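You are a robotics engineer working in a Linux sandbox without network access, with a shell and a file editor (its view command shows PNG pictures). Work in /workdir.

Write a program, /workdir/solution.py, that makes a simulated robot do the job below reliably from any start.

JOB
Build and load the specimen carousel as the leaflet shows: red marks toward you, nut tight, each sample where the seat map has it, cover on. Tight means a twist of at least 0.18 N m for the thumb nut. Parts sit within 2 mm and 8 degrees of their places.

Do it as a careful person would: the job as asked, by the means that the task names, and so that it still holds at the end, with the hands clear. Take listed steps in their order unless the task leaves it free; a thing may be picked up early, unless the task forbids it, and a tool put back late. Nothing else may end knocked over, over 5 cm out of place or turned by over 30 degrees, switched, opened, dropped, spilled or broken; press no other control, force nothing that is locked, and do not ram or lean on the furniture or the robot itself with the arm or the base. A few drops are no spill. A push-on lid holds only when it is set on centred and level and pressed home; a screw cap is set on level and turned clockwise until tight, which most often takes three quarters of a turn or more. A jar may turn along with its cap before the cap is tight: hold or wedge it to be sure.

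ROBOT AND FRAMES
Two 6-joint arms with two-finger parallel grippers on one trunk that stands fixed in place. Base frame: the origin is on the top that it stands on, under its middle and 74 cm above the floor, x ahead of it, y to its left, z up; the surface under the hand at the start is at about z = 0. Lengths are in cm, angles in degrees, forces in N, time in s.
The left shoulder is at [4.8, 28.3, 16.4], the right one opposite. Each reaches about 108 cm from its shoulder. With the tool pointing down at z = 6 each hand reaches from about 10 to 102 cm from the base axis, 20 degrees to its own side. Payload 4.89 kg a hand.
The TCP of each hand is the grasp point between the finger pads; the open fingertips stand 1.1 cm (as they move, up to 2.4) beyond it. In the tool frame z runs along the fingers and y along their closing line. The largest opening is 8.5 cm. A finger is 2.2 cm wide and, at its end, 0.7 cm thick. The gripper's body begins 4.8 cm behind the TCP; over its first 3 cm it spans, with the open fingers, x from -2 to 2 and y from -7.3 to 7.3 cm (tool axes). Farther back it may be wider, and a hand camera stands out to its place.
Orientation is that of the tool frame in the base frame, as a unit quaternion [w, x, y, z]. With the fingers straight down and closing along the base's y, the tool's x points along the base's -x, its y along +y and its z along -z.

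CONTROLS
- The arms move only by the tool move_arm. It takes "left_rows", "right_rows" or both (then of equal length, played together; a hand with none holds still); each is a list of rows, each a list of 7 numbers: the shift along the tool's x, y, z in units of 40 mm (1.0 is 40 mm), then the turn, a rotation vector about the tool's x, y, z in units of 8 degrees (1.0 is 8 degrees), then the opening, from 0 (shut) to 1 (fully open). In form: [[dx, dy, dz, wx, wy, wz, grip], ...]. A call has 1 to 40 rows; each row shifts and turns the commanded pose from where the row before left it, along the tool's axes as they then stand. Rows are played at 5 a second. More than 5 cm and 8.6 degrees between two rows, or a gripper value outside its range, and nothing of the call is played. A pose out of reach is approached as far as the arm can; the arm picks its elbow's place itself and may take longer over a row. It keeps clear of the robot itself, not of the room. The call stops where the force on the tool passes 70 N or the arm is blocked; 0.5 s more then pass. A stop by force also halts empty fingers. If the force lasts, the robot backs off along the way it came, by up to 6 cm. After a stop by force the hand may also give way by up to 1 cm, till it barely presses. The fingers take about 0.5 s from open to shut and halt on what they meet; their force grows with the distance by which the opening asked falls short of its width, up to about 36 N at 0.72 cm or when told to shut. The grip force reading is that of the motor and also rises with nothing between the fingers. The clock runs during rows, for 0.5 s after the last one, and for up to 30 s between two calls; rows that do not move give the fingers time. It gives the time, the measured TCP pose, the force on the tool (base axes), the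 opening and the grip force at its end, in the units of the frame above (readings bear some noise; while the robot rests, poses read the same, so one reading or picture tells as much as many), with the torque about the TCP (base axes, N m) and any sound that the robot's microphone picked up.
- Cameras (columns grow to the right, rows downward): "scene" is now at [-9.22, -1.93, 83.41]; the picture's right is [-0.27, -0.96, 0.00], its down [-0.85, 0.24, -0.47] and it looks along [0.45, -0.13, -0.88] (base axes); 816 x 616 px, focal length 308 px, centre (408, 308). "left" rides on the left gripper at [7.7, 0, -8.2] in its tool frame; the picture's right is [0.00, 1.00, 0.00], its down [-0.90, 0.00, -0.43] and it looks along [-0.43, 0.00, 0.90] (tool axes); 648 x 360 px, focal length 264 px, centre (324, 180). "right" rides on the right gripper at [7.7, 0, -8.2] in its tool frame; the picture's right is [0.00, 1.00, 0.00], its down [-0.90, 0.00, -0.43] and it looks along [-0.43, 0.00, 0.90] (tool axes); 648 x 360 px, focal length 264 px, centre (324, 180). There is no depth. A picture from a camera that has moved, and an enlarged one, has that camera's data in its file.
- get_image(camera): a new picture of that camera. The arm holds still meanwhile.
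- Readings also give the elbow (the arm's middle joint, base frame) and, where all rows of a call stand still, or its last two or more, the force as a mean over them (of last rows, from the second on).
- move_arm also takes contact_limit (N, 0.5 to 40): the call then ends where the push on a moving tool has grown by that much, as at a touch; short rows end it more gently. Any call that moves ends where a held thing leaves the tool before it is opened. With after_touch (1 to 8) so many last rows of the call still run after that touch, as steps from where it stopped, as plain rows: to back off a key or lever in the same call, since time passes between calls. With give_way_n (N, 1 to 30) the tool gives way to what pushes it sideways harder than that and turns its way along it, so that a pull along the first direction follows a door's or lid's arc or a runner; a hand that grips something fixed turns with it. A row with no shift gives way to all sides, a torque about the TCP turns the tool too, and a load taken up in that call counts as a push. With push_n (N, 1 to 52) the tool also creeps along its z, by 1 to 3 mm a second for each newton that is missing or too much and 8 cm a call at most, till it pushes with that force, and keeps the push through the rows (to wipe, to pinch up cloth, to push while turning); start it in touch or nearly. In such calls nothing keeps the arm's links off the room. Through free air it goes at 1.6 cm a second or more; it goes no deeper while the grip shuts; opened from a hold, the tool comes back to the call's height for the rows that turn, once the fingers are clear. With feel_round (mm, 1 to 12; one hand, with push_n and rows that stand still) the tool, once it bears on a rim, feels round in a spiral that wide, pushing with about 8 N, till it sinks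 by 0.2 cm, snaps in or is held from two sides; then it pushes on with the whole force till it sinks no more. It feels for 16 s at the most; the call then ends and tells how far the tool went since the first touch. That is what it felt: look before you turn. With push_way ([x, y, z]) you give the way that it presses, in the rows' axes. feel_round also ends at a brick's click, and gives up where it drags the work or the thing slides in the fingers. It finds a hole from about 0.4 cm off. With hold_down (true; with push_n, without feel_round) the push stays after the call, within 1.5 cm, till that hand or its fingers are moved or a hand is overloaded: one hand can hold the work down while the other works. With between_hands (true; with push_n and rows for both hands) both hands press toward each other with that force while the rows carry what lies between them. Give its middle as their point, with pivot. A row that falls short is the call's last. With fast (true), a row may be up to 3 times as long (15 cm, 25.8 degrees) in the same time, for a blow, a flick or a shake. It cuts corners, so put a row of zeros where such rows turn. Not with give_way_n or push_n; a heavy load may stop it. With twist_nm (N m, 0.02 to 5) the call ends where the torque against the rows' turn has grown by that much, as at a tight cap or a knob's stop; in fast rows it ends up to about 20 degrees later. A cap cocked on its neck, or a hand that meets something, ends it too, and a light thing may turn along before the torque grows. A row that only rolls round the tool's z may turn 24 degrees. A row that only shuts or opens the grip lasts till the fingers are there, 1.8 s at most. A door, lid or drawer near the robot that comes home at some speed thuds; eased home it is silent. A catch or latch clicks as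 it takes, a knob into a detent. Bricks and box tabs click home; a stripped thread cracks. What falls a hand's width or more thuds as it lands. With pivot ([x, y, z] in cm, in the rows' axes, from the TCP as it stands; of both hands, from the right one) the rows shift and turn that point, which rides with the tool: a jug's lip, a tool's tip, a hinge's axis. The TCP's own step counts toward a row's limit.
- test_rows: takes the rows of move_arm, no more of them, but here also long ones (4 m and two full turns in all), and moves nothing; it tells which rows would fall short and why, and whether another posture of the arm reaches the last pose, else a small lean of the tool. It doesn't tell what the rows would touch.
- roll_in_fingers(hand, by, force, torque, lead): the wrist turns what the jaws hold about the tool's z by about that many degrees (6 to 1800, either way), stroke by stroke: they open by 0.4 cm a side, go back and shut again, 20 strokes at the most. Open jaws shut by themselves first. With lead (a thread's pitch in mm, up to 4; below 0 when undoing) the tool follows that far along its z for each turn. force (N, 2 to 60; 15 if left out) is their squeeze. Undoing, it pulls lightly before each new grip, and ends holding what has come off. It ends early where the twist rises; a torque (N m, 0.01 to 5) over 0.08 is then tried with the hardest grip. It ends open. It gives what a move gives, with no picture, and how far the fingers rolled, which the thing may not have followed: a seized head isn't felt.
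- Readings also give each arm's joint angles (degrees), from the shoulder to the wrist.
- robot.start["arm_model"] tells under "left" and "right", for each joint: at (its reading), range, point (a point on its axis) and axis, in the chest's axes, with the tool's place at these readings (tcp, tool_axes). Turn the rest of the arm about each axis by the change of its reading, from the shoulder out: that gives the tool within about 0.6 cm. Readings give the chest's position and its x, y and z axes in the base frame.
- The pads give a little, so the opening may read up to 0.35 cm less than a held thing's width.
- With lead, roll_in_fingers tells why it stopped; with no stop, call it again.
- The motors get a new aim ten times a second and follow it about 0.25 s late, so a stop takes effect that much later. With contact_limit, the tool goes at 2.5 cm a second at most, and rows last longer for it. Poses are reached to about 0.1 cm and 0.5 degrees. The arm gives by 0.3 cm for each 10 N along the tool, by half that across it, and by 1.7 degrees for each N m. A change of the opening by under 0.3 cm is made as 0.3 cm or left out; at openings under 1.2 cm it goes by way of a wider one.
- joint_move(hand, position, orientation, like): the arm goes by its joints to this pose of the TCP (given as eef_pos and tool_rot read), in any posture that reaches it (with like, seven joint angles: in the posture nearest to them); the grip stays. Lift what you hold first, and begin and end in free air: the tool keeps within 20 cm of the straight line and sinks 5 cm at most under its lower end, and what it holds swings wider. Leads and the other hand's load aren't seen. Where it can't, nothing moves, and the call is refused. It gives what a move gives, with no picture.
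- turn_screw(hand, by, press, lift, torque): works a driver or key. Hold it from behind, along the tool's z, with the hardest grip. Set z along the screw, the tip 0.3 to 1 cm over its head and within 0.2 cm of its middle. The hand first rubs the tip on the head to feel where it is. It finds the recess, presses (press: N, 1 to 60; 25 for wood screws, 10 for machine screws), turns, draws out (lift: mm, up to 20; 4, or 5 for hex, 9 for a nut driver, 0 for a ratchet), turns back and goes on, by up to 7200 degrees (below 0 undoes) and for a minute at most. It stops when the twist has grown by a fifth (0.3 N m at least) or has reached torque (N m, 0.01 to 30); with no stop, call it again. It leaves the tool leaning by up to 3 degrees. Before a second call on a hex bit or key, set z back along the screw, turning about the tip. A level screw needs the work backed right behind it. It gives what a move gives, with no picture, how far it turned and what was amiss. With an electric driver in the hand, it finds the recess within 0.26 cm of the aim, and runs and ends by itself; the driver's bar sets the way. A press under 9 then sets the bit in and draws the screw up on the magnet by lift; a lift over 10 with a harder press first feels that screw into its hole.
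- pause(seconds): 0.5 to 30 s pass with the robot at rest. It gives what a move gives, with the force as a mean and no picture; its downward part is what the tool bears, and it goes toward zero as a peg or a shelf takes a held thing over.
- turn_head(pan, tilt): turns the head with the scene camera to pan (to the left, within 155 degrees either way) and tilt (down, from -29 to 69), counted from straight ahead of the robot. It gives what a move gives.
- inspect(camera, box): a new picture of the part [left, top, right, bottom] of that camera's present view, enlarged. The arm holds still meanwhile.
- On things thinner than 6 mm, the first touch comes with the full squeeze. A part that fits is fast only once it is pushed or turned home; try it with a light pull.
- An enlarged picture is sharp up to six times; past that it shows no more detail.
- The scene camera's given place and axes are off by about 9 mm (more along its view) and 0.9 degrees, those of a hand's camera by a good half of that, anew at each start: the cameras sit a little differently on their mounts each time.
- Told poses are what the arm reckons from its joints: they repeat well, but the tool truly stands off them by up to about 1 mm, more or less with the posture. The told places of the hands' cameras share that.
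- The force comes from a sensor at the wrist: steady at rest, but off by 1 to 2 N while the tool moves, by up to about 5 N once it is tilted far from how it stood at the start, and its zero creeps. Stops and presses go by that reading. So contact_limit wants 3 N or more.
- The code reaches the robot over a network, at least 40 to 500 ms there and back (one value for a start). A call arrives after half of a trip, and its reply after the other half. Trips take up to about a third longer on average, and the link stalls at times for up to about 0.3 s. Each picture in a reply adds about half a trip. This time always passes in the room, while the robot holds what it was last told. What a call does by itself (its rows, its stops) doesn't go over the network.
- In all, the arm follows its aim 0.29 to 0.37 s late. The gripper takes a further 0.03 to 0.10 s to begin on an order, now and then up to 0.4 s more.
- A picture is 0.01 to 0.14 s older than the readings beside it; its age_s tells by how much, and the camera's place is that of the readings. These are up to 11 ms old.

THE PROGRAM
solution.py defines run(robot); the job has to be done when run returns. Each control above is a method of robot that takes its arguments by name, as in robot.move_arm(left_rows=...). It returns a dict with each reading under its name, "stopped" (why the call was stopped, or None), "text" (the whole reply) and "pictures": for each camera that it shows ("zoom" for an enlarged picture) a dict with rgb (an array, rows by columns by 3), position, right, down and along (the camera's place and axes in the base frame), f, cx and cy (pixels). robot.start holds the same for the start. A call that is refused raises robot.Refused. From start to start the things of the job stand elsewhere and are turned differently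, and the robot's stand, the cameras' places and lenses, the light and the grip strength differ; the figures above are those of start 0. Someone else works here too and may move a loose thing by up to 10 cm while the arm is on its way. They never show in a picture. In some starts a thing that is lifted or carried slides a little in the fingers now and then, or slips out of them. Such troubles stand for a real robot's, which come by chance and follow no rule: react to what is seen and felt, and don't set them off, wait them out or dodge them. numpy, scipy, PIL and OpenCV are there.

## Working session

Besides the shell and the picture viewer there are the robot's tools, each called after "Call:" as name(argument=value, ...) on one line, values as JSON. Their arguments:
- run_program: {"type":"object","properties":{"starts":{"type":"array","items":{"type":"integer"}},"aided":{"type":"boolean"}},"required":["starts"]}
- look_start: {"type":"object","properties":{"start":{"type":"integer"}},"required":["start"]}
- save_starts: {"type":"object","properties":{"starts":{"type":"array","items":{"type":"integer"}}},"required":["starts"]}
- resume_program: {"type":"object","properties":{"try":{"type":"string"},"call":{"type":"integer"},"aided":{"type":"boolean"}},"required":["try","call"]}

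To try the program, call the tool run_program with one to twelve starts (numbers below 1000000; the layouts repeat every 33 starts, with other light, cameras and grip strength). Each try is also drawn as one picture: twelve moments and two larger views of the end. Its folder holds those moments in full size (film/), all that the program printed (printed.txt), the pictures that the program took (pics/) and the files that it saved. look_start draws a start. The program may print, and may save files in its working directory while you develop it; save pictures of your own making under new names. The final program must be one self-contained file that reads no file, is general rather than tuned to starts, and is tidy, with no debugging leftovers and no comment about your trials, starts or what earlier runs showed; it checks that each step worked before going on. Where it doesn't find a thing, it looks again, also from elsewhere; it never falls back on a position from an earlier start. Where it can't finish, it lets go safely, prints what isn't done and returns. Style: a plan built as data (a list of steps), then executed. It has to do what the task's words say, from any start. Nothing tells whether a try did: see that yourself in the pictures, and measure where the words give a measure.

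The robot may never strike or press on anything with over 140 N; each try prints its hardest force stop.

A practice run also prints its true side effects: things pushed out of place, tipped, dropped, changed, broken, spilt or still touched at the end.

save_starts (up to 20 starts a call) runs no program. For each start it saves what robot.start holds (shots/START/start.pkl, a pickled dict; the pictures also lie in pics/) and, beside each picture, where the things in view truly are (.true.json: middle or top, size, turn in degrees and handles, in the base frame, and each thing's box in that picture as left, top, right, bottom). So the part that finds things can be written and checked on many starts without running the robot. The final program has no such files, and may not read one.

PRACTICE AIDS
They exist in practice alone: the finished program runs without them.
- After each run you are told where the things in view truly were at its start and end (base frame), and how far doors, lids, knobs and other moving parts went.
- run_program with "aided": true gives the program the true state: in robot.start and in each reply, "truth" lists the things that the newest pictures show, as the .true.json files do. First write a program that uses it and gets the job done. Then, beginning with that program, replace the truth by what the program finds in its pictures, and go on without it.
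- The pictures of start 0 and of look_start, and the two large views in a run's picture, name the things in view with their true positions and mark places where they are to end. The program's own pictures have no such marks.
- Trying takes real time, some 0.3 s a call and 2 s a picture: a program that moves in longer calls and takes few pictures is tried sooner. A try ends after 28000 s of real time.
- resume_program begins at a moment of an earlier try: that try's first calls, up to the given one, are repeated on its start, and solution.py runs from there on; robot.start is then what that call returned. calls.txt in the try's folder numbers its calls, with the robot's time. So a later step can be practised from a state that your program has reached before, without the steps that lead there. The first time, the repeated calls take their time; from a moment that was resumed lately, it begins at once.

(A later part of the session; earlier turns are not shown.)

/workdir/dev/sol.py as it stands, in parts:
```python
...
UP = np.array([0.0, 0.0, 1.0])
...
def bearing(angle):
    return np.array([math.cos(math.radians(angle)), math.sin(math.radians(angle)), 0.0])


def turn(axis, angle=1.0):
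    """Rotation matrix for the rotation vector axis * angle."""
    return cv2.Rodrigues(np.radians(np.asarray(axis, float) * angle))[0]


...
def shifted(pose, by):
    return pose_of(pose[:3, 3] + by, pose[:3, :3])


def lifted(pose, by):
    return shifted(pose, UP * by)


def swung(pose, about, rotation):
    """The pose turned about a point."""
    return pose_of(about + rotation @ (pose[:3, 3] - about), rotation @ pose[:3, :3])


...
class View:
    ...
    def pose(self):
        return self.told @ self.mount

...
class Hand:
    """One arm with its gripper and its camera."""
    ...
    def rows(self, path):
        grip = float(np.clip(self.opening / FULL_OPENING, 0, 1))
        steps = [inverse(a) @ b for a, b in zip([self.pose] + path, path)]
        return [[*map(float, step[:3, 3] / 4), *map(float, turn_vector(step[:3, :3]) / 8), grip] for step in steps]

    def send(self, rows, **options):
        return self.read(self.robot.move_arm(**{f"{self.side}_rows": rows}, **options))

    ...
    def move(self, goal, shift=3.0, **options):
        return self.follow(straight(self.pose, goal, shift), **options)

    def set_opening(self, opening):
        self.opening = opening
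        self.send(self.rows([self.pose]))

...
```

```bash
cd /workdir && cat src/50*.py src/55*.py src/70*.py
```

```text
# ---------------------------------------------------------------- one hand

class Trouble(Exception):
    """A step didn't work out."""


class Hand:
    """One arm with its gripper and its camera."""

    def __init__(self, robot, side):
        self.robot, self.side = robot, side
        self.read(robot.start)
        self.opening = min(self.width, FULL_OPENING)
        picture = self.robot.start["pictures"].get(side) or robot.get_image(camera=side)["pictures"][side]
        self.lens = picture
        self.camera = inverse(self.pose) @ View(picture).told
        self.mount, self.cast = np.eye(4), np.ones(3)
        self.held, self.hold = None, None

    def read(self, reply):
        side = self.side
        rotation = Rotation.from_quat(np.roll(reply[f"{side}_tool_rot"], -1)).as_matrix()
        self.pose = pose_of(reply[f"{side}_eef_pos"], rotation)
        self.joints = np.delete(reply[f"{side}_joint angles"], 2)
        self.width = reply[f"{side}_width"]
        self.force = np.array(reply[f"{side}_wrist_force"], float)
        self.torque = np.array(reply[f"{side}_ft_torque"], float)
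        self.stopped = reply.get("stopped")
        return reply

    def rows(self, path):
        grip = float(np.clip(self.opening / FULL_OPENING, 0, 1))
        steps = [inverse(a) @ b for a, b in zip([self.pose] + path, path)]
        return [[*map(float, step[:3, 3] / 4), *map(float, turn_vector(step[:3, :3]) / 8), grip] for step in steps]

    def send(self, rows, **options):
        return self.read(self.robot.move_arm(**{f"{self.side}_rows": rows}, **options))

    def can_follow(self, path):
        stride = math.ceil(len(path) / 39)
        rows = self.rows(path[::-1][::stride][::-1])
        return not any("fall short" in key for key in self.robot.test_rows(**{f"{self.side}_rows": rows}))

    def follow(self, path, **options):
        """Plays the path, and tells whether the tool came to its end."""
        if not path:
            return True
        rows = self.rows(path)
        for first in range(0, len(rows), 40):
            self.send(rows[first:first + 40], **options)
            self.check_hold()
            if self.stopped:
                return False
        miss = inverse(self.pose) @ path[-1]
        return np.linalg.norm(miss[:3, 3]) < 1.2 and np.linalg.norm(turn_vector(miss[:3, :3])) < 4

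    def move(self, goal, shift=3.0, **options):
        return self.follow(straight(self.pose, goal, shift), **options)

    def set_opening(self, opening):
        self.opening = opening
        self.send(self.rows([self.pose]))

    def press(self, force, **options):
        """Presses straight down, however the tool leans."""
        self.send(self.rows([self.pose] * 2), push_n=force, push_way=(-self.pose[2, :3]).tolist(), **options)
        self.check_hold()

    def check_hold(self):
        if self.held and self.width < 0.7:
            raise Trouble(f"the {self.held.name} slipped out of the fingers")

    def bulk(self):
        """The gripper and what it holds, as balls in the tool's frame."""
        load = [] if self.held is None else [placed_balls(self.hold, self.held.hull)]
        return np.vstack([hand_balls(max(self.opening, self.width)), *load])

    def balls(self):
        _, *links = arm_at(self.side, self.joints)
        return np.vstack([*links, placed_balls(self.pose, self.bulk())])

    def view_from(self, pose, picture=None):
        """The picture as taken from this pose of the tool, with the gripper and the arm in the way."""
        tip, half = finger_length(self.width), self.width / 2
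        view = View(self.lens if picture is None else picture)
        view.told, view.mount, view.cast = pose @ self.camera, self.mount, self.cast
        view.blockers = [Convex.prism(rectangle(x, y, (0, sign * (half + out))), low, high).placed(pose, 0.05)
                         for sign in (-1, 1) for x, y, out, low, high in (
                             (1.1, 0.36, 0.36, tip - 3.8, tip), (0.8, 0.67, 0.67, tip - 3.8, tip - 0.6),
                             (1.9, 2.5, 2.3, -8, tip - 3.4))]
        joints = self.joints if pose is self.pose else joints_for(self.side, pose)
        view.balls = np.vstack(arm_at(self.side, joints)[1:3])
        return view

    def enlarge(self, box):
        reply = self.robot.inspect(camera=self.side, box=[int(edge) for edge in box])
        return self.view_from(self.pose, reply["pictures"]["zoom"])

    def picture(self):
        return self.view_from(self.pose, self.robot.get_image(camera=self.side)["pictures"][self.side])

    def box_round(self, points, border):
        """The smallest box of the picture's own proportions that takes in the points."""
        whole = self.view_from(self.pose)
        pixels = whole.project(points)
        spare = border * whole.scale(points.mean(0))
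        low, high = np.maximum(pixels.min(0) - spare, 0), np.minimum(pixels.max(0) + spare, whole.size)
        steps = np.gcd(*whole.size)
        size = whole.size // steps * np.clip(math.ceil(np.max((high - low) / whole.size) * steps), steps // 6, steps)
        corner = np.clip(np.round((low + high - size) / 2), 0, whole.size - size)
        return [*corner, *(corner + size)]
# ---------------------------------------------------------------- both arms among the things

PARKS = [np.array([pan, lift, elbow, lift + elbow, 90, roll], float) for lift, elbow in ((-20, 100), (-5, 35))
         for pan in (15, -10, -35, -70, -105, -135, -160) for roll in (0, 90)]


class Cell:
    """The two hands, and what is known of the table."""

    def __init__(self, robot):
        self.hands = [Hand(robot, "right"), Hand(robot, "left")]
        self.troubles = Trouble, robot.Refused
        self.where, self.mounted, self.last_seen, self.misfits = {}, [], {}, {}
        self.dice, self.setbacks, self.unknown, self.handled = np.random.default_rng(0), 0, [], set()

    def other(self, hand):
        return self.hands[hand is self.hands[0]]

    def loose(self):
        return [kind for kind in PARTS if kind in self.where and kind not in self.mounted]

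    def missing(self):
        return [kind for kind in (RACK, *PARTS) if kind not in self.where]

    def lose(self, kind):
        self.last_seen[kind] = kind.middle(self.where.pop(kind))

    def doubt(self):
        """A random cost that grows with the setbacks in a step, so that no failed choice is made for ever."""
        return 0.4 * self.setbacks * self.dice.random()

    def solids(self, without=()):
        known = [solid for kind, pose in self.where.items() if kind not in without for solid in kind.solids(pose)]
        return [TABLE, *MAST, *BOUNDS, *self.unknown, *known]

    def space(self, hand, bulk=None, without=(), parked=False):
        """With parked, only the other arm's foot counts, since the rest of it can make way."""
        other = self.other(hand).balls()
        return Space(hand.side, hand.bulk() if bulk is None else bulk, self.solids(without), other[:4] if parked else other)

    def parks(self, hand, needed, wished):
        """Poses at which the arm is clear of the needed balls and, if it may be, of the wished ones; the best first."""
        found = []
        for joints in PARKS:
            pose, *links = arm_at(hand.side, joints)
            arm = np.vstack([*links, placed_balls(pose, hand.bulk())])[4:]
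            if ball_gap(arm, needed) > 2.5:
                effort = np.abs(joints - hand.joints) @ [1, 1, 1, 0, 0, 0.3]
                found.append((effort + 40 * max(0.0, 7 - ball_gap(arm, wished)), pose))
        return [pose for _, pose in sorted(found, key=lambda entry: entry[0])]

    def drive(self, hand, goal):
        """Takes the first clear route that the arm can follow; False if there is none."""
        for path in islice(self.space(hand).routes(hand.pose, goal), 6):
            if not path or hand.can_follow(path):
                if not hand.follow(path):
                    raise Trouble(f"the {hand.side} arm was stopped on its way")
                return True
        return False

    def reach(self, hand, goal, ahead=()):
        """Brings the tool to the goal, with the other arm clear of the way and of the poses ahead; False if it can't."""
        other, space = self.other(hand), self.space(hand, parked=True)
        path = next(space.routes(hand.pose, goal), None)
        if path is None:
            return False
        needed, wished = (space.arm_balls([hand.pose, *poses, *ahead]) for poses in ([goal], path))
        if ball_gap(other.balls(), wished) > 6:
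            return self.drive(hand, goal)
        return (any(self.drive(other, park) and self.drive(hand, goal) for park in self.parks(other, needed, wished)[:5])
                or ball_gap(other.balls(), needed) > 2 and self.drive(hand, goal))

    def travel(self, hand, goal, ahead=()):
        if not self.reach(hand, goal, ahead):
            raise Trouble(f"no clear way for the {hand.side} arm")

    def furnished(self, hand, view):
        """The view with the other arm, the mast and the boards in the way."""
        tall = MAST + [solid for board in BOARDS if board in self.where for solid in board.solids(self.where[board])]
        view = view.behind([solid.blocker(0.3) for solid in tall])
        view.balls = np.vstack([view.balls, self.other(hand).balls()])
        return view

    def look_at(self, hand, points, border=0.5):
        return self.furnished(hand, hand.enlarge(hand.box_round(np.atleast_2d(points), border)))

    def viewpoints(self, points, distance, hands, taken):
        """Hands and poses from which the points show, the best first; eyes taken before are avoided."""
        middle, found = points.mean(0), []
        for hand in hands:
            space = self.space(hand, parked=True)
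            for yaw, pitch in product(range(0, 360, 30), (0, 18, -18)):
                turned = pose_of(rotation=tool_down(yaw, pitch))
                pose = shifted(turned, middle - place(turned @ hand.camera, distance * unit([0, -0.12, 1])))
                if space.room([pose]) < 1.5:
                    continue
                view = self.furnished(hand, hand.view_from(pose))
                view.balls = np.vstack([view.balls[:-len(hand.balls())], space.other])
                alike = max((unit(eye - middle) @ unit(view.eye - middle) for eye in taken), default=0.0)
                effort = np.abs(joints_for(hand.side, pose) - hand.joints) @ [1, 1, 1, 0, 0, 0.5]
                merit = view.resolves(points).mean() - 3 * max(0.0, alike - 0.82) - effort / 1500 - abs(pitch) / 500
                found.append((merit, hand, pose))
        return [(hand, pose) for _, hand, pose in sorted(found, key=lambda entry: -entry[0])]

    def bring_camera(self, points, distance, hands, taken):
        """Brings a camera to where it sees the points, and tells whose it is; None if none can get there."""
        return next((hand for hand, pose in self.viewpoints(points, distance, hands, taken)[:6] if self.reach(hand, pose)), None)

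    def face(self, points, distance, hands=None, taken=()):
        hand = self.bring_camera(points, distance, hands or self.hands, taken)
        if hand is None:
            raise Trouble("no camera can be brought to look there")
        return hand
# ---------------------------------------------------------------- finding the things

LARGE = [RACK, COVER, TURRET, SHUTTLE]
CLEAR_FIT, FAIR_FIT, SURE_FIT, WORST_FIT = 0.38, 0.5, 0.66, 2.2
TURRET_MARKS = turret_marks()


def is_flat(pose):
    return abs(pose[2, 2]) > 0.985


def settle(view, kind, pose, reach=0.15, rise=0.001):
    """The pose fitted to the view; rise is how far its height may be off."""
    swing = (0.01, 0.01, 15 if kind.period else 0.01) if is_flat(pose) else (15, 15, 15)
    return fit(view, kind.shape, pose, reach, (1, 1, rise), swing)


def floor_at(cell, point, kind):
    """The height of what lies under the point, and whether that has holes for a sample's pin."""
    tops = [(solid.top, thing in (RACK, TURRET))
            for thing, pose in cell.where.items() if thing in (STAND, *LARGE) and thing is not kind
            for solid in thing.solids(pose) if solid.distance(np.array([[*point[:2], solid.pose[2, 3]]]))[0] < 0]
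    return max(tops, default=(0.0, False))


def on_floor(cell, view, kind, pose):
    """The pose moved along the line of sight to the floor that suits its apparent size best."""
    free = settle(view, kind, pose, rise=0.7)
    sight, foot = kind.middle(free) - view.eye, kind.outside(free)[:, 2].min()
    options = []
    for level, holed in {floor_at(cell, view.eye + sight * share, kind) for share in np.linspace(0.6, 1.3, 36)}:
        for sunk in (0.0, 0.8) if holed and kind.is_sample and tilt_of(free) < 5 else (0.0,):
            slid = shifted(free, sight * (level - sunk - foot) / sight[2])
            supported = abs(floor_at(cell, kind.middle(slid), kind)[0] - level) < 0.05
            options.append((abs(level - sunk - foot) + 0.8 * (not supported) - 0.3 * sunk, slid))
    return settle(view, kind, min(options, key=lambda option: option[0])[1], 0.08)


def indexed(view, turret):
    """The turret's pose, turned by whole seats till its marks are where the picture has them."""
    return max(spun(turret, 36), key=lambda turned: agreement(view, TURRET_MARKS, turned, 0.04))


def recognise(cell, view, kind, point, reach):
    """The pose in which the view shows such a thing near the point, if it shows one at all."""
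    floor = max(0.0, point[2] - kind.height / 2)
    rough = [search(view, kind.shape, [kind.laid(rotation, point, floor) for rotation in rotations], reach, 0.08)
             for rotations in kind.rests]
    pose = max((settle(view, kind, pose, 0.2, 0.3 if kind in SMALL else 0.001) for pose in rough),
               key=lambda pose: evidence(view, kind.shape, pose))
    return on_floor(cell, view, kind, pose) if kind in SMALL else indexed(view, pose) if kind is TURRET else pose


def colour_of(view, kind, pose):
    """The colour of a small thing's top, or of a sample's crystal; None where that is hidden."""
    rings = ((0.45, SAMPLE_TOP), (0.45, SAMPLE_TOP - 0.4)) if kind.is_sample else ((0.8, kind.height),)
    points = place(pose, np.vstack([np.c_[circle(radius, 16), np.full(16, z)] for radius, z in rings]))
    shown = view.behind(kind.shape.blockers(pose, 0.08)[:2] * kind.is_sample).shows(points)
    return np.median(view.colours(points[shown], 1.5), axis=0) / view.cast if shown.sum() >= 6 else None


def colour_misfit(colour, kind):
    """About 1 where the colour is as far from the kind's own as the light can make it. Metal may be bright or dark."""
    if colour is None:
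        return 0.6
    both = np.array([colour, kind.colour], float)
    levels = both.max(1) + 20
    seen, own = both @ np.exp(2j * np.pi * np.arange(3) / 3) / levels
    hue, shade = np.angle(seen / own) * math.sqrt(abs(seen * own)), math.log(levels[0] / levels[1])
    return math.hypot(hue / 0.12, (abs(seen) - abs(own)) / 0.25, shade / (1.1 if kind in (CUP, SLEEVE) else 0.55))


def shows_hole(view, pose):
    """Whether a sample's top is dark in the middle, as the cup's is; None where the top doesn't show."""
    inner, outer = (place(pose, np.c_[circle(radius, 12), np.full(12, SAMPLE_TOP)]) for radius in (0.1, 0.45))
    if unit(view.eye - inner[0]) @ pose[:3, 2] < 0.35 or not view.shows(inner).all():
        return None
    return bool(np.median(view.colours(inner)) < 0.65 * np.median(view.colours(outer)))


class Finding:
    """A small thing in a view: for each kind that it might be, its pose and how badly it would fit."""

    def __init__(self, cell, view, point, reach):
        shapes = {kind.shape: kind for kind in SMALL}
        poses = {shape: recognise(cell, view, kind, point, reach) for shape, kind in shapes.items()}
        weights = {shape: evidence(view, shape, pose) for shape, pose in poses.items()}
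        best = max(weights, key=weights.get)
        self.clarity, self.middle = agreement(view, best, poses[best]), shapes[best].middle(poses[best])
        colour = colour_of(view, shapes[best], poses[best])
        hole = shows_hole(view, poses[best]) if shapes[best].is_sample else None
        self.poses = {kind: poses[kind.shape] for kind in SMALL}
        self.misfits = {kind: 0.5 * (weights[best] - weights[kind.shape]) + 6 * max(0.0, 0.6 - self.clarity)
                        + colour_misfit(colour, kind) + 1.2 * (hole is (kind is not CUP)) for kind in SMALL}


def sure_ones(findings):
    return [finding for finding in findings if finding.clarity > SURE_FIT]


def names_for(cell, findings):
    """Names the findings and the known loose things anew, no name twice: for each kind its pose and its misfits."""
    kinds = [kind for kind in SMALL if kind not in cell.mounted]
    things = [(finding.poses, finding.misfits, None) for finding in findings]
    things += [(dict.fromkeys(kinds, cell.where[kind]), cell.misfits[kind], kind) for kind in kinds if kind in cell.where]
    table = np.array([[misfits[kind] - 0.2 * (kind is name) + 0.3 * (name is not None) for _, misfits, name in things]
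                      for kind in kinds]).reshape(len(kinds), len(things))
    return {kinds[row]: (things[column][0][kinds[row]], things[column][1])
            for row, column in zip(*linear_sum_assignment(np.minimum(table, WORST_FIT))) if table[row, column] < WORST_FIT}


def take_note(cell, findings):
    named = names_for(cell, findings)
    for kind in cell.loose():
        if kind in SMALL:
            cell.lose(kind)
    for kind, (pose, misfits) in named.items():
        cell.where[kind], cell.misfits[kind] = pose, misfits


def note_large(cell, view, kind, point, reach):
    """Notes the thing if the view shows it there. The cover and the turret look alike from afar: the better fit stands."""
    alike = [other for other in (COVER, TURRET) if other not in cell.mounted] if kind in (COVER, TURRET) else [kind]
    sight = point - view.eye
    poses = {other: recognise(cell, view, other, point + sight * (other.height - kind.height) / 2 / sight[2], reach)
             for other in alike}
    best = max(alike, key=lambda other: evidence(view, other.shape, poses[other]))
    if agreement(view, best.shape, poses[best]) > CLEAR_FIT:
        for other in alike:
            if other in cell.where and gap(cell.where[other][:3, 3], poses[best][:3, 3]) < 4:
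                cell.lose(other)
        cell.where[best] = poses[best]


def plan_of(cell, view):
    plan = Plan(view, work_area(cell.where[STAND], PLAN_STEP))
    for kind in set(cell.where) - set(BOARDS):
        plan.erase(kind.shape, cell.where[kind])
    return plan


def sight_large(cell, hand, plan, kind):
    for score, point in plan.spots(kind.shape, 180 * (kind in (RACK, SHUTTLE)), 0.0, 2):
        outside = kind.hull[:, :3] + point * [1, 1, 0]
        if score > 0.17 and kind not in cell.where and plan.view.shows(outside).mean() > 0.6:
            view = cell.look_at(hand, grid(point, [kind.radius] * 2, kind.radius, point[2]).reshape(-1, 3))
            note_large(cell, view, kind, point, 1.2)


def sight_small(cell, hand, plan, findings):
    """Enlarges whatever small thing the plan shows anew, and adds it to the findings."""
    view = plan.view
    spots = plan.spots(SMALL_THING, 0, 0.0, 14)
    for kind in (STAND, COVER) if cell.mounted[:3] != PARTS[:3] else (TURRET, COVER):
        if kind in cell.where:
            spots += [spot for spot in plan.spots(SMALL_THING, 0, cell.where[kind][2, 3] + 3.5 * (kind is not TURRET), 14)
                      if gap(spot[1], cell.where[kind][:3, 3]) < 6]
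    for score, point in sorted(spots, key=lambda spot: -spot[0]):
        known = [kind.middle(pose) for kind, pose in cell.where.items() if kind in SMALL]
        known = np.array([view.eye + 99 * UP, *known, *(finding.middle for finding in sure_ones(findings))])
        beside = segment_gaps(known, view.eye, 1.5 * point - 0.5 * view.eye).min() < 1.5
        if score > 0.2 and not beside and view.resolves(point + np.c_[circle(1.2, 6), np.zeros(6)]).all():
            finding = Finding(cell, cell.look_at(hand, point, 2.0), point - 0.6 * UP, 1.2)
            if finding.clarity > FAIR_FIT and view.shows(finding.middle)[0] and cdist([finding.middle], known).min() > 1.4:
                alike = [other for other in findings if gap(other.middle, finding.middle) < 1.4]
                findings[:] = [other for other in findings if other not in alike]
                findings.append(max([finding, *alike], key=lambda other: other.clarity))


def explore(cell, around, spread):
    """Looks over the table from place after place, the likeliest first, till nothing is missing."""
    area = work_area(cell.where[STAND], 2).reshape(-1, 3) + UP
    area = area[solid_gaps(cell.solids(), np.c_[area + 2 * UP, np.zeros(len(area))] + [0, 0, 4.5, 0]) > 0]
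    belief = (1 + np.sum(((area - around)[:, :2] / spread) ** 2, 1)) ** -1.5
    nearness = np.exp(-0.5 * (cdist(area, area) / 14) ** 2)
    dice, findings, eyes = np.random.default_rng(cell.setbacks), [], []
    for _ in range(20):
        patch = belief * nearness[np.argmax(nearness @ belief)]
        points = area[dice.choice(len(area), 120, p=patch / patch.sum())]
        hand = cell.bring_camera(points, 34, cell.hands, [eye for eye in eyes if gap(eye, points.mean(0)) < 25])
        if hand is None:
            belief *= 1 - 0.9 * patch / patch.max()
            continue
        view = cell.furnished(hand, hand.picture())
        for kind in LARGE:
            if kind in cell.missing():
                sight_large(cell, hand, plan_of(cell, view), kind)
        if set(cell.missing()) & set(SMALL):
            sight_small(cell, hand, plan_of(cell, view), findings)
        if not set(cell.missing()) - set(SMALL) and not set(SMALL) - {*cell.mounted, *names_for(cell, sure_ones(findings))}:
            findings = sure_ones(findings)
            break
        eyes.append(view.eye)
        belief *= np.where(view.resolves(area), 0.08, 1 - 0.6 * patch / patch.max())
    take_note(cell, findings)
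    if cell.missing():
        raise Trouble("not to be found: " + ", ".join(kind.name for kind in cell.missing()))
```

```bash
cd /workdir && cat solution.py; cat dev/stub.py; cat dev/wrap.py; ls runs | tail -12; sed -n 75,90p runs/036_start65/calls.txt | cut -c1-200
```

```text
import sys; sys.path.insert(0,'/workdir/dev')
from aid import *
def T(r):
    t=r.get('truth'); t=t.get('things') if isinstance(t,dict) else t
    return [(x['centre'],x['yaw'],x.get('tilt')) for x in t or () if x['name'].startswith(('rhodo','stub stor'))]
def run(robot):
    L=Hand(robot,'left'); R=Hand(robot,'right'); L.opening=1.3
    def P(): print(R.pose[:3,3],R.force,R.width,(R.stopped or '')[:30],T(robot.get_image(camera='right')))
    L.press(52,hold_down=True); L.press(52,hold_down=True)
    R.set_opening(3); R.move(lifted(R.pose,.45)); a=heading(R.pose[:2,1]); print(a)
    R.move(swung(R.pose,R.pose[:3,3],turn(UP,wrap(41-a,180)))); R.set_opening(0); P()
    for s,n in ((1,9),(-1,16)):
      for i in range(n):
        R.send(R.rows([shifted(R.pose,s*.13*bearing(41))])+R.rows([R.pose]*2)); 
        if i%2==0: P()
import sys; sys.path.insert(0,'/workdir/dev')
from wrap import go
def run(robot): go(robot)
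"""runs the built program with logging hooks"""
import sys; sys.path.insert(0,'/workdir/dev')
from aid import *
import sol,traceback
def go(robot,setup=None):
    S=dict(n=0,t=0,calls=0,cell=None)
    LOG=open('log.txt','w')
    def log(*a): print(f"[{S['t']:.0f}]",*a,file=LOG,flush=True)
    sol.print=lambda m: (log('##',m),m.startswith('Done') or print(f"[{S['t']:.0f}]",m.replace('Setback: ','')[:90]))
    def sv(view,tag,**extra): S['n']+=1; nm=f"v{S['n']:03d}_{tag.replace(' ','')[:12]}"; savev(view,nm,extra=dict(extra,side=S.get('side'),t=S['t'],truth=S.get('truth'))); return nm
    f_ins=robot.inspect
    def ins(**k):
        r=f_ins(**k); S['truth']=T=r.get('truth')
        for t in (T.get('things') if isinstance(T,dict) else T) or ():
            if t['name']=='thumb nut' and t['centre'][2]>8 and t['yaw']!=S.get('ny'): S['ny']=t['yaw']; log('TRUE nut',t['yaw'],t['centre'],[u['yaw'] for u in (T.get('things') if isinstance(T,dict) else T) if 'turret' in u['name']])
        return r
    robot.inspect=ins
    def rd(r,h,reply):
        S['t']=reply.get('time_s',S['t'])
        S['reply']=reply
        if h.stopped and 'changed by as much' not in h.stopped[:400]: log('STOP',h.side,h.stopped[:170],'w',h.width)
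        for k,v in reply.items():
            if 'sound' in k and v: log('SOUND',v)
    hook(sol.Hand,'read',rd)
    def cv(r,cell,hand,kind,pose,border): S['view']=r; S['cell']=cell; S['side']=hand.side
    hook(sol,'close_view',cv)
    def rel(kind,a,b):
        o=inverse(b)@spun_like(a,b,kind.period); return f"d {(a[:3,3]-b[:3,3]).round(2)} r {turn_vector(o[:3,:3]).round(1)}"
    def ms(r,cell,hand,kind,guess,lean=0):
        nm=sv(S['view'],'m'+kind.name,kind=kind.name,guess=guess,pose=r)
        log('measure',nm,'NONE' if r is None else rel(kind,r,guess)+f" ag {agreement(S['view'],kind.shape,r):.2f}")
    hook(sol,'measure',ms)
    f_hold=sol.measure_hold
    def mh(cell,hand):
        g=hand.pose@hand.hold; k=hand.held
        try: f_hold(cell,hand)
        finally:
            p=hand.pose@hand.hold; nm=sv(S['view'],'h'+k.name,kind=k.name,guess=g,pose=p,tool=hand.pose); o=inverse(hand.pose)
            log('hold',nm,'tool-frame',rel(k,o@p,o@g),f"ag {agreement(S['view'],k.shape,p):.2f} w {hand.width}")
    sol.measure_hold=mh
    f_ex=sol.examine
    def ex(cell,hand,kind):
        g=cell.where[kind]; S['f']=None; f_ex(cell,hand,kind); p=cell.where.get(kind); nm=sv(S['view'],'e'+kind.name,kind=kind.name,guess=g,pose=p); f=S['f']
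        log('examine',nm,'GONE' if p is None else rel(kind,p,g)+f" ag {agreement(S['view'],kind.shape,p):.2f} tilt {tilt_of(p):.0f}",'' if f is None else ' '.join(f'{k.name[:4]}:{m:.1f}' for k,m in sorted(f.misfits.items(),key=lambda e:e[1])[:2]))
    sol.examine=ex
    def fd(r,f,cell,view,point,reach):
        S['f']=f
        if reach>1: sv(view,'z',point=point,middle=f.middle,clarity=f.clarity,misfits={k.name:m for k,m in f.misfits.items()},poses={k.name:m for k,m in f.poses.items()})
    hook(sol.Finding,'__init__',fd)
    hook(sol.Plan,'__init__',lambda r,p,view,cells: sv(view,'w'))
    f_pick=sol.pick
    def pk(cell,m):
        S['cell']=cell; p=cell.where[m.kind]
        log('MOVE',m.kind.name,m.hand.side,m.kind.middle(p).round(1),f"tilt {tilt_of(p):.0f} pitch {m.grip.pitch:.0f} cost {m.grip.cost:.1f} ->",m.place.onto.name if m.place.onto else m.place.pose[:3,3].round(0)); return f_pick(cell,m)
    sol.pick=pk
    hook(sol,'lower',lambda r,hand,tool,force: log(f'lower {r:.2f} xy',(hand.pose[:2,3]-tool[:2,3]).round(2),'F',hand.force))
    f_press=sol.Hand.press
    def pr(h,force,**o): a=h.pose; f_press(h,force,**o); log('PRESS',force,o,(h.pose[:3,3]-a[:3,3]).round(2),h.force)
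    sol.Hand.press=pr
    f_exp=sol.explore
    def exl(cell,around,spread):
        wanted=cell.missing(); S['cell']=cell; log('explore',[k.name for k in wanted][:3],np.round(around,1)); f_exp(cell,around,spread)
        log('found',[(k.name,k.middle(cell.where[k]).round(1).tolist(),round(tilt_of(cell.where[k]))) for k in wanted if len(wanted)<4 or tilt_of(cell.where[k])>5])
    sol.explore=exl
    hook(sol.Cell,'__init__',lambda r,c,robot: S.update(cell=c))
    def tr(self,*a):
        Exception.__init__(self,*a)
        if S['cell']: dump_state(S['cell'],f"st_{S['t']:.0f}.pkl")
    sol.Trouble.__init__=tr
    t0=time.process_time()
    try: (setup or sol.run)(robot)
    except Exception: print('CRASH',traceback.format_exc())
    if S['cell']: pickle.dump({getattr(k,'name',None) or ('leaflet' if k is LEAFLET else 'seat map'):p for k,p in S['cell'].where.items()},open('where.pkl','wb'))
    print('END cpu %.0f t %.0f'%(time.process_time()-t0,S['t']))
034_start45
034_start46
034_start67
034_start86
035_start67
036_start65
036_start67
037_start65
038_start65
039_start65
040_start65
041_start65
75 127.2 s move_arm
76 128.1 s test_rows
77 132.3 s move_arm
78 133.6 s move_arm
79 134.7 s move_arm
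80 137.3 s move_arm
81 138.8 s move_arm
82 139.6 s move_arm
83 140.5 s move_arm
84 141.3 s move_arm
85 142.3 s move_arm
86 143.1 s move_arm
87 144.0 s move_arm
88 144.9 s move_arm
89 145.7 s move_arm
90 146.7 s move_arm
```

```bash
cd /workdir && for r in 037 038 039; do echo == $r; cut -c1-160 runs/${r}_*/printed.txt | head -40; done
```

```text
== 037
139.8 [20.41, 10.02, 4.04] [-0.1, -0.1, 2.9] -0.04 1.86 35.2  [([20.4, 10.0, 1.9], -32.0, 0), ([24.1, 15.3, 0.8], -94.0, 0)]
141.6 [20.45, 10.0, 4.45] [-0.3, 0.8, -3.3] 0.01 1.22 35.3  [([20.4, 10.0, 1.9], -31.0, 1), ([24.1, 15.3, 0.8], -94.0, 0)]
144.3 [20.48, 9.96, 4.64] [1.0, -1.3, -6.7] -0.27 1.18 38.8  [([20.6, 9.9, 1.9], 49.0, 1), ([24.2, 15.3, 0.8], -93.0, 0)]
147.2 [20.47, 10.02, 4.93] [2.0, 2.7, -8.8] 0.0 1.18 34.9  [([20.5, 9.9, 1.9], -31.0, 1), ([24.2, 15.2, 0.8], -93.0, 0)]
149.4 [20.51, 10.07, 5.81] [-1.1, -0.1, -0.4] 0.01 0.0 35.0 stopped in row 8 (right hand): the held  [([20.6, 9.9, 1.9], 10.0, 1), ([24.2, 15.2, 0.8], -93.0, 0)
152.2 [20.46, 10.03, 9.17] [-0.5, -0.3, -0.7] 0.02 0.0 34.8  [([20.6, 9.9, 1.9], 11.0, 1), ([24.2, 15.2, 0.8], -93.0, 0)]
154.9 [20.44, 10.0, 12.49] [-0.3, -0.2, -0.4] 0.0 0.0 34.6  [([20.6, 9.9, 1.9], 11.0, 0), ([24.2, 15.2, 0.8], -93.0, 0)]
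== 038
141.7 [20.4, 10.04, 4.43] [-0.2, 0.2, 0.4] -0.12 1.63 35.2  [([20.4, 10.0, 1.9], [0.8, 2.9], -36.0, 0)]
142.7 [20.41, 10.04, 4.43] [0.4, 0.2, -0.5] -0.22 1.6 35.1  
143.6 [20.41, 10.03, 4.43] [1.2, 2.0, -0.3] -0.34 1.37 35.0  
144.4 [20.42, 10.03, 4.44] [1.6, 1.8, -0.2] 0.24 1.18 34.9  
145.3 [20.41, 10.02, 4.44] [0.1, 0.1, -0.2] 0.34 1.22 35.1  
146.2 [20.41, 10.03, 4.44] [-0.6, 0.1, 0.4] 0.22 1.18 35.3  
147.1 [20.41, 10.02, 4.44] [-0.4, 0.1, -0.7] -0.07 1.22 35.2  
147.9 [20.4, 10.02, 4.44] [-0.4, 0.1, -0.5] 0.32 1.22 35.2  
148.8 [20.41, 10.03, 4.44] [-0.3, 0.5, -0.2] 0.24 1.18 35.1  
152.6 [20.43, 10.01, 4.45] [0.5, 0.1, -8.1] 0.19 1.18 36.4  
161.2 [20.41, 9.99, 4.71] [-0.2, 0.6, 0.0] 0.21 1.22 34.7  [([20.5, 10.0, 1.9], [0.8, 2.9], 11.0, 0)]
165.2 [20.41, 10.0, 4.48] [1.0, 2.5, -9.3] 0.24 1.22 34.5  
173.8 [20.39, 9.94, 4.68] [-0.2, 0.0, -2.9] 0.21 1.18 34.6  [([20.6, 9.9, 1.9], [0.8, 2.9], 10.0, 0)]
177.8 [20.41, 9.96, 4.49] [0.1, 0.8, -5.9] 0.21 1.18 34.4  
186.4 [20.41, 9.97, 4.62] [0.7, 0.1, -4.0] 0.2 1.18 34.5  [([20.6, 9.8, 1.9], [0.8, 2.9], 10.0, 0)]
190.7 [20.39, 9.94, 4.55] [0.2, 1.9, -8.9] 0.25 1.22 35.0  
199.4 [20.42, 9.96, 4.87] [-1.4, -1.5, -0.1] 0.17 1.18 34.6  [([20.6, 9.8, 1.9], [0.9, 2.9], 10.0, 0)]
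203.3 [20.42, 9.92, 4.49] [0.1, 1.6, -5.8] 0.23 1.22 34.9  
212.0 [20.41, 9.96, 4.6] [-0.9, -1.4, -2.8] 0.33 1.18 34.8  [([20.7, 9.8, 1.9], [0.8, 2.9], 10.0, 0)]
215.9 [20.39, 9.96, 4.48] [0.5, 0.8, -8.6] 0.17 1.18 34.5  
224.5 [20.38, 9.94, 4.71] [0.2, -1.6, -0.3] 0.18 1.18 34.8  [([20.7, 9.7, 1.9], [0.8, 2.9], 10.0, 0)]
228.4 [20.38, 9.93, 4.52] [-0.2, 0.4, -5.5] 0.26 1.22 34.5  
237.1 [20.38, 9.92, 4.81] [1.1, -2.6, 0.6] 0.37 1.22 34.8  [([20.7, 9.7, 1.9], [0.8, 2.9], 11.0, 1)]
== 039
4.45 -12.5 -0.21 1.18 35.3  | 4.64 -7.5 0.2 1.22 38.9  [([20.5, 9.9, 1.9], [0.8, 2.9], 66.0, 1)]
4.85 -11.5 -0.29 1.22 35.4  | 5.31 0.2 0.03 0.0 33.3 stopped in row 4 (right hand): the held  [([20.6, 9.9, 1.9], [0.8, 2.9], 10.0, 1)]
4.54 -10.5 0.14 1.22 35.1  | 4.7 -1.4 -0.15 1.18 35.2 stopped in row 5 (left hand): the held t [([20.5, 9.9, 1.9], [0.8, 2.9], 90.0, 1)]
4.46 -13.1 -0.14 1.18 35.1  | 4.73 -9.7 0.18 1.18 34.2  [([20.5, 9.8, 1.9], [0.8, 2.9], -25.0, 1)]
5.71 1.8 -0.01 0.0 35.0  | 5.29 0.1 0.02 0.0 34.5 stopped in row 1 (right hand): the held  [([20.6, 9.7, 1.9], [0.9, 2.9], 1.0, 0)]
4.55 -9.9 0.18 1.18 33.6  | 4.79 -5.4 -0.09 1.22 36.9  [([20.4, 9.8, 1.9], [0.8, 2.9], -125.0, 1)]
4.73 -8.7 -0.08 1.22 38.4  | 5.05 -3.1 0.11 1.18 35.1  [([20.5, 9.8, 1.9], [0.8, 2.9], -9.0, 1)]
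4.51 -11.2 -0.04 1.18 33.8  | 4.77 -8.4 -0.05 1.22 35.5  [([20.4, 9.8, 1.9], [0.8, 2.9], -124.0, 1)]
4.75 -9.0 0.0 1.18 32.1  | 5.01 -3.5 0.1 1.18 34.7  [([20.6, 9.7, 1.9], [0.8, 2.9], -8.0, 1)]
4.49 -11.4 0.16 1.18 34.9  | 4.76 -5.1 -0.04 1.22 35.5  [([20.3, 9.8, 1.9], [0.8, 2.9], -124.0, 1)]
4.71 -12.3 -0.19 1.22 33.9  | 5.3 1.1 0.03 0.0 33.6 stopped in row 5 (right hand): the held  [([20.4, 9.7, 1.9], [0.8, 2.9], -70.0, 0)]
4.43 -13.6 -0.23 1.63 33.6  | 4.9 -3.5 -0.3 1.22 31.8  [([20.3, 9.8, 1.9], [0.8, 2.9], -134.0, 1)]
4.66 -4.9 0.09 1.18 33.7  | 4.85 -5.8 -0.19 1.22 32.6  [([20.6, 9.6, 1.9], [0.8, 2.9], -19.0, 1)]
4.54 -12.9 -0.14 1.22 33.9  | 4.97 -2.6 -0.1 1.18 35.3  [([20.3, 9.7, 1.9], [0.8, 2.9], -134.0, 1)]
```

```bash
cd /workdir && cat > solution.py <<'E'
import sys; sys.path.insert(0,'/workdir/dev')
from aid import *
def T(r):
    t=r.get('truth'); t=t.get('things') if isinstance(t,dict) else t
    return [(x['centre'],x['yaw'],x.get('tilt')) for x in t or () if x['name'].startswith(('rhodo','stub stor'))]
def run(robot):
    L=Hand(robot,'left'); R=Hand(robot,'right'); L.opening=1.3
    def P(): print(R.pose[:3,3].round(2),R.force,R.torque[2],R.width,(R.stopped or '')[:30],T(robot.get_image(camera='right')))
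    R.set_opening(3); R.move(lifted(R.pose,.42)); R.set_opening(0); P()
    base=R.pose.copy(); d=0
    for k in range(12):
        path=[]
        for a in list(range(8,49,8))+list(range(40,-49,-8))+list(range(-40,1,8)):
            d+=0.0075
            path.append(shifted(swung(base,base[:3,3],turn(UP,a)),d*bearing(41)))
        R.send(R.rows(path)); P()
        if d>1.45: break
    R.move(lifted(R.pose,1.5),0.3,contact_limit=15); P()
E
```

```text
(no output)
```

Call:
resume_program(try="036_start65", call=81, aided=true)

```text
start 65: the program ran to its end; ended at 195 s after 26 calls; force stops 0; side effects: sc store is still touched; sc rhodonite is still touched; picture: runs/042_start65/film.png
truly, at the start (base frame, cm): stage shuttle middle [35.9, -0.2, 2.8], turned -80.0 degrees; height sleeve middle [39.9, -15.7, 0.6], turned 106.0 degrees; stub turret middle [27.0, -33.1, 1.0], turned -154.0 degrees; beam current cup middle [44.5, -14.9, 1.0], turned -78.0 degrees; garnet sample middle [20.2, -14.2, 1.0], turned 97.0 degrees; alumina sample middle [28.4, 32.5, 1.0], turned 10.0 degrees; malachite sample middle [14.6, 22.7, 1.0], turned -13.0 degrees; sulphur sample middle [16.5, -3.0, 1.0], turned -58.0 degrees; graphite sample middle [43.3, -5.1, 1.0], turned -146.0 degrees; rhodonite sample middle [20.4, 9.9, 1.9], turned -26.0 degrees; azurite sample middle [9.8, -9.8, 1.0], turned -37.0 degrees; carnelian sample middle [8.7, 21.4, 1.0], turned 10.0 degrees; fluorite sample middle [10.4, 2.7, 1.0], turned 88.0 degrees; dust cover middle [38.8, 16.6, 2.7], turned -6.0 degrees; thumb nut middle [40.8, -20.8, 0.6], turned 153.0 degrees; leaflet middle [57.3, -15.7, 13.3], turned -89.0 degrees
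truly, at the end (base frame, cm): stage shuttle middle [35.9, -0.2, 2.8], turned -80.0 degrees; height sleeve middle [39.9, -15.7, 0.6], turned 106.0 degrees; stub turret middle [27.0, -33.1, 1.0], turned -154.0 degrees; beam current cup middle [44.5, -14.9, 1.0], turned -78.0 degrees; garnet sample middle [20.2, -14.2, 1.0], turned 97.0 degrees; malachite sample middle [14.6, 22.7, 1.0], turned -13.0 degrees; sulphur sample middle [16.5, -3.0, 1.0], turned -58.0 degrees; graphite sample middle [43.3, -5.1, 1.0], turned -146.0 degrees; rhodonite sample middle [23.1, 10.8, 3.4], turned -83.0 degrees; azurite sample middle [9.8, -9.8, 1.0], turned -37.0 degrees; carnelian sample middle [8.7, 21.4, 1.0], turned 10.0 degrees; fluorite sample middle [10.4, 2.7, 1.0], turned 88.0 degrees; dust cover middle [38.8, 16.6, 2.7], turned -6.0 degrees; thumb nut middle [40.8, -20.8, 0.6], turned 153.0 degrees; stub storage block middle [25.1, 15.4, 0.8], turned -86.0 degrees; seat map middle [57.5, 19.6, 12.8], turned -91.0 degrees
[20.42 10.01  4.42] [-0.6  0.4  1.7] -0.21 1.63  [([20.4, 10.0, 1.9], -25.0, 0), ([24.1, 15.3, 0.8], -94.0, 0)]
[20.45 10.02  4.43] [-4.7 -0.9  0.8] 0.1 1.18  [([20.5, 10.0, 1.9], -81.0, 0), ([24.1, 15.3, 0.8], -94.0, 0)]
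[20.66 10.18  4.44] [-7.3 -8.1  4.3] 0.1 1.18  [([20.7, 10.1, 1.9], -81.0, 1), ([24.2, 15.4, 0.8], -94.0, 0)]
[20.79 10.27  4.45] [ -8.3 -10.    5. ] 0.1 1.18  [([20.8, 10.3, 1.9], -81.0, 1), ([24.3, 15.4, 0.8], -93.0, 0)]
[21.02 10.5   4.46] [ -8.9 -12.7   5.2] 0.06 1.18  [([21.1, 10.4, 1.9], -81.0, 1), ([24.4, 15.5, 0.8], -93.0, 0)]
[21.14 10.55  4.45] [-10.5 -13.3   5.8] 0.03 1.18  [([21.2, 10.5, 1.9], -81.0, 1), ([24.4, 15.6, 0.8], -93.0, 0)]
[21.22 10.67  4.47] [-10.6 -17.9   9.1] 0.08 1.18  [([21.3, 10.6, 1.9], -81.0, 1), ([24.4, 15.6, 0.8], -93.0, 0)]
[21.36 10.85  4.47] [-13.  -16.4   9.2] 0.01 1.22  [([21.5, 10.8, 1.9], -82.0, 1), ([24.5, 15.6, 0.8], -93.0, 0)]
[21.6  10.95  4.45] [-10.5 -18.   10. ] 0.05 1.22  [([21.6, 10.9, 1.9], -81.0, 1), ([24.5, 15.6, 0.8], -93.0, 0)]
[22.02 11.5   4.43] [-0.1 -0.4  0.3] 0.01 1.18 stopped in row 24 (left hand): [([23.1, 10.8, 1.9], -83.0, 2), ([25.1, 15.4, 0.8], -86.0, 0)]
[22.01 11.49  5.97] [-0.2  0.3 -0.2] 0.02 1.18  [([23.1, 10.8, 3.4], -83.0, 2), ([25.1, 15.4, 0.8], -86.0, 0)]
```

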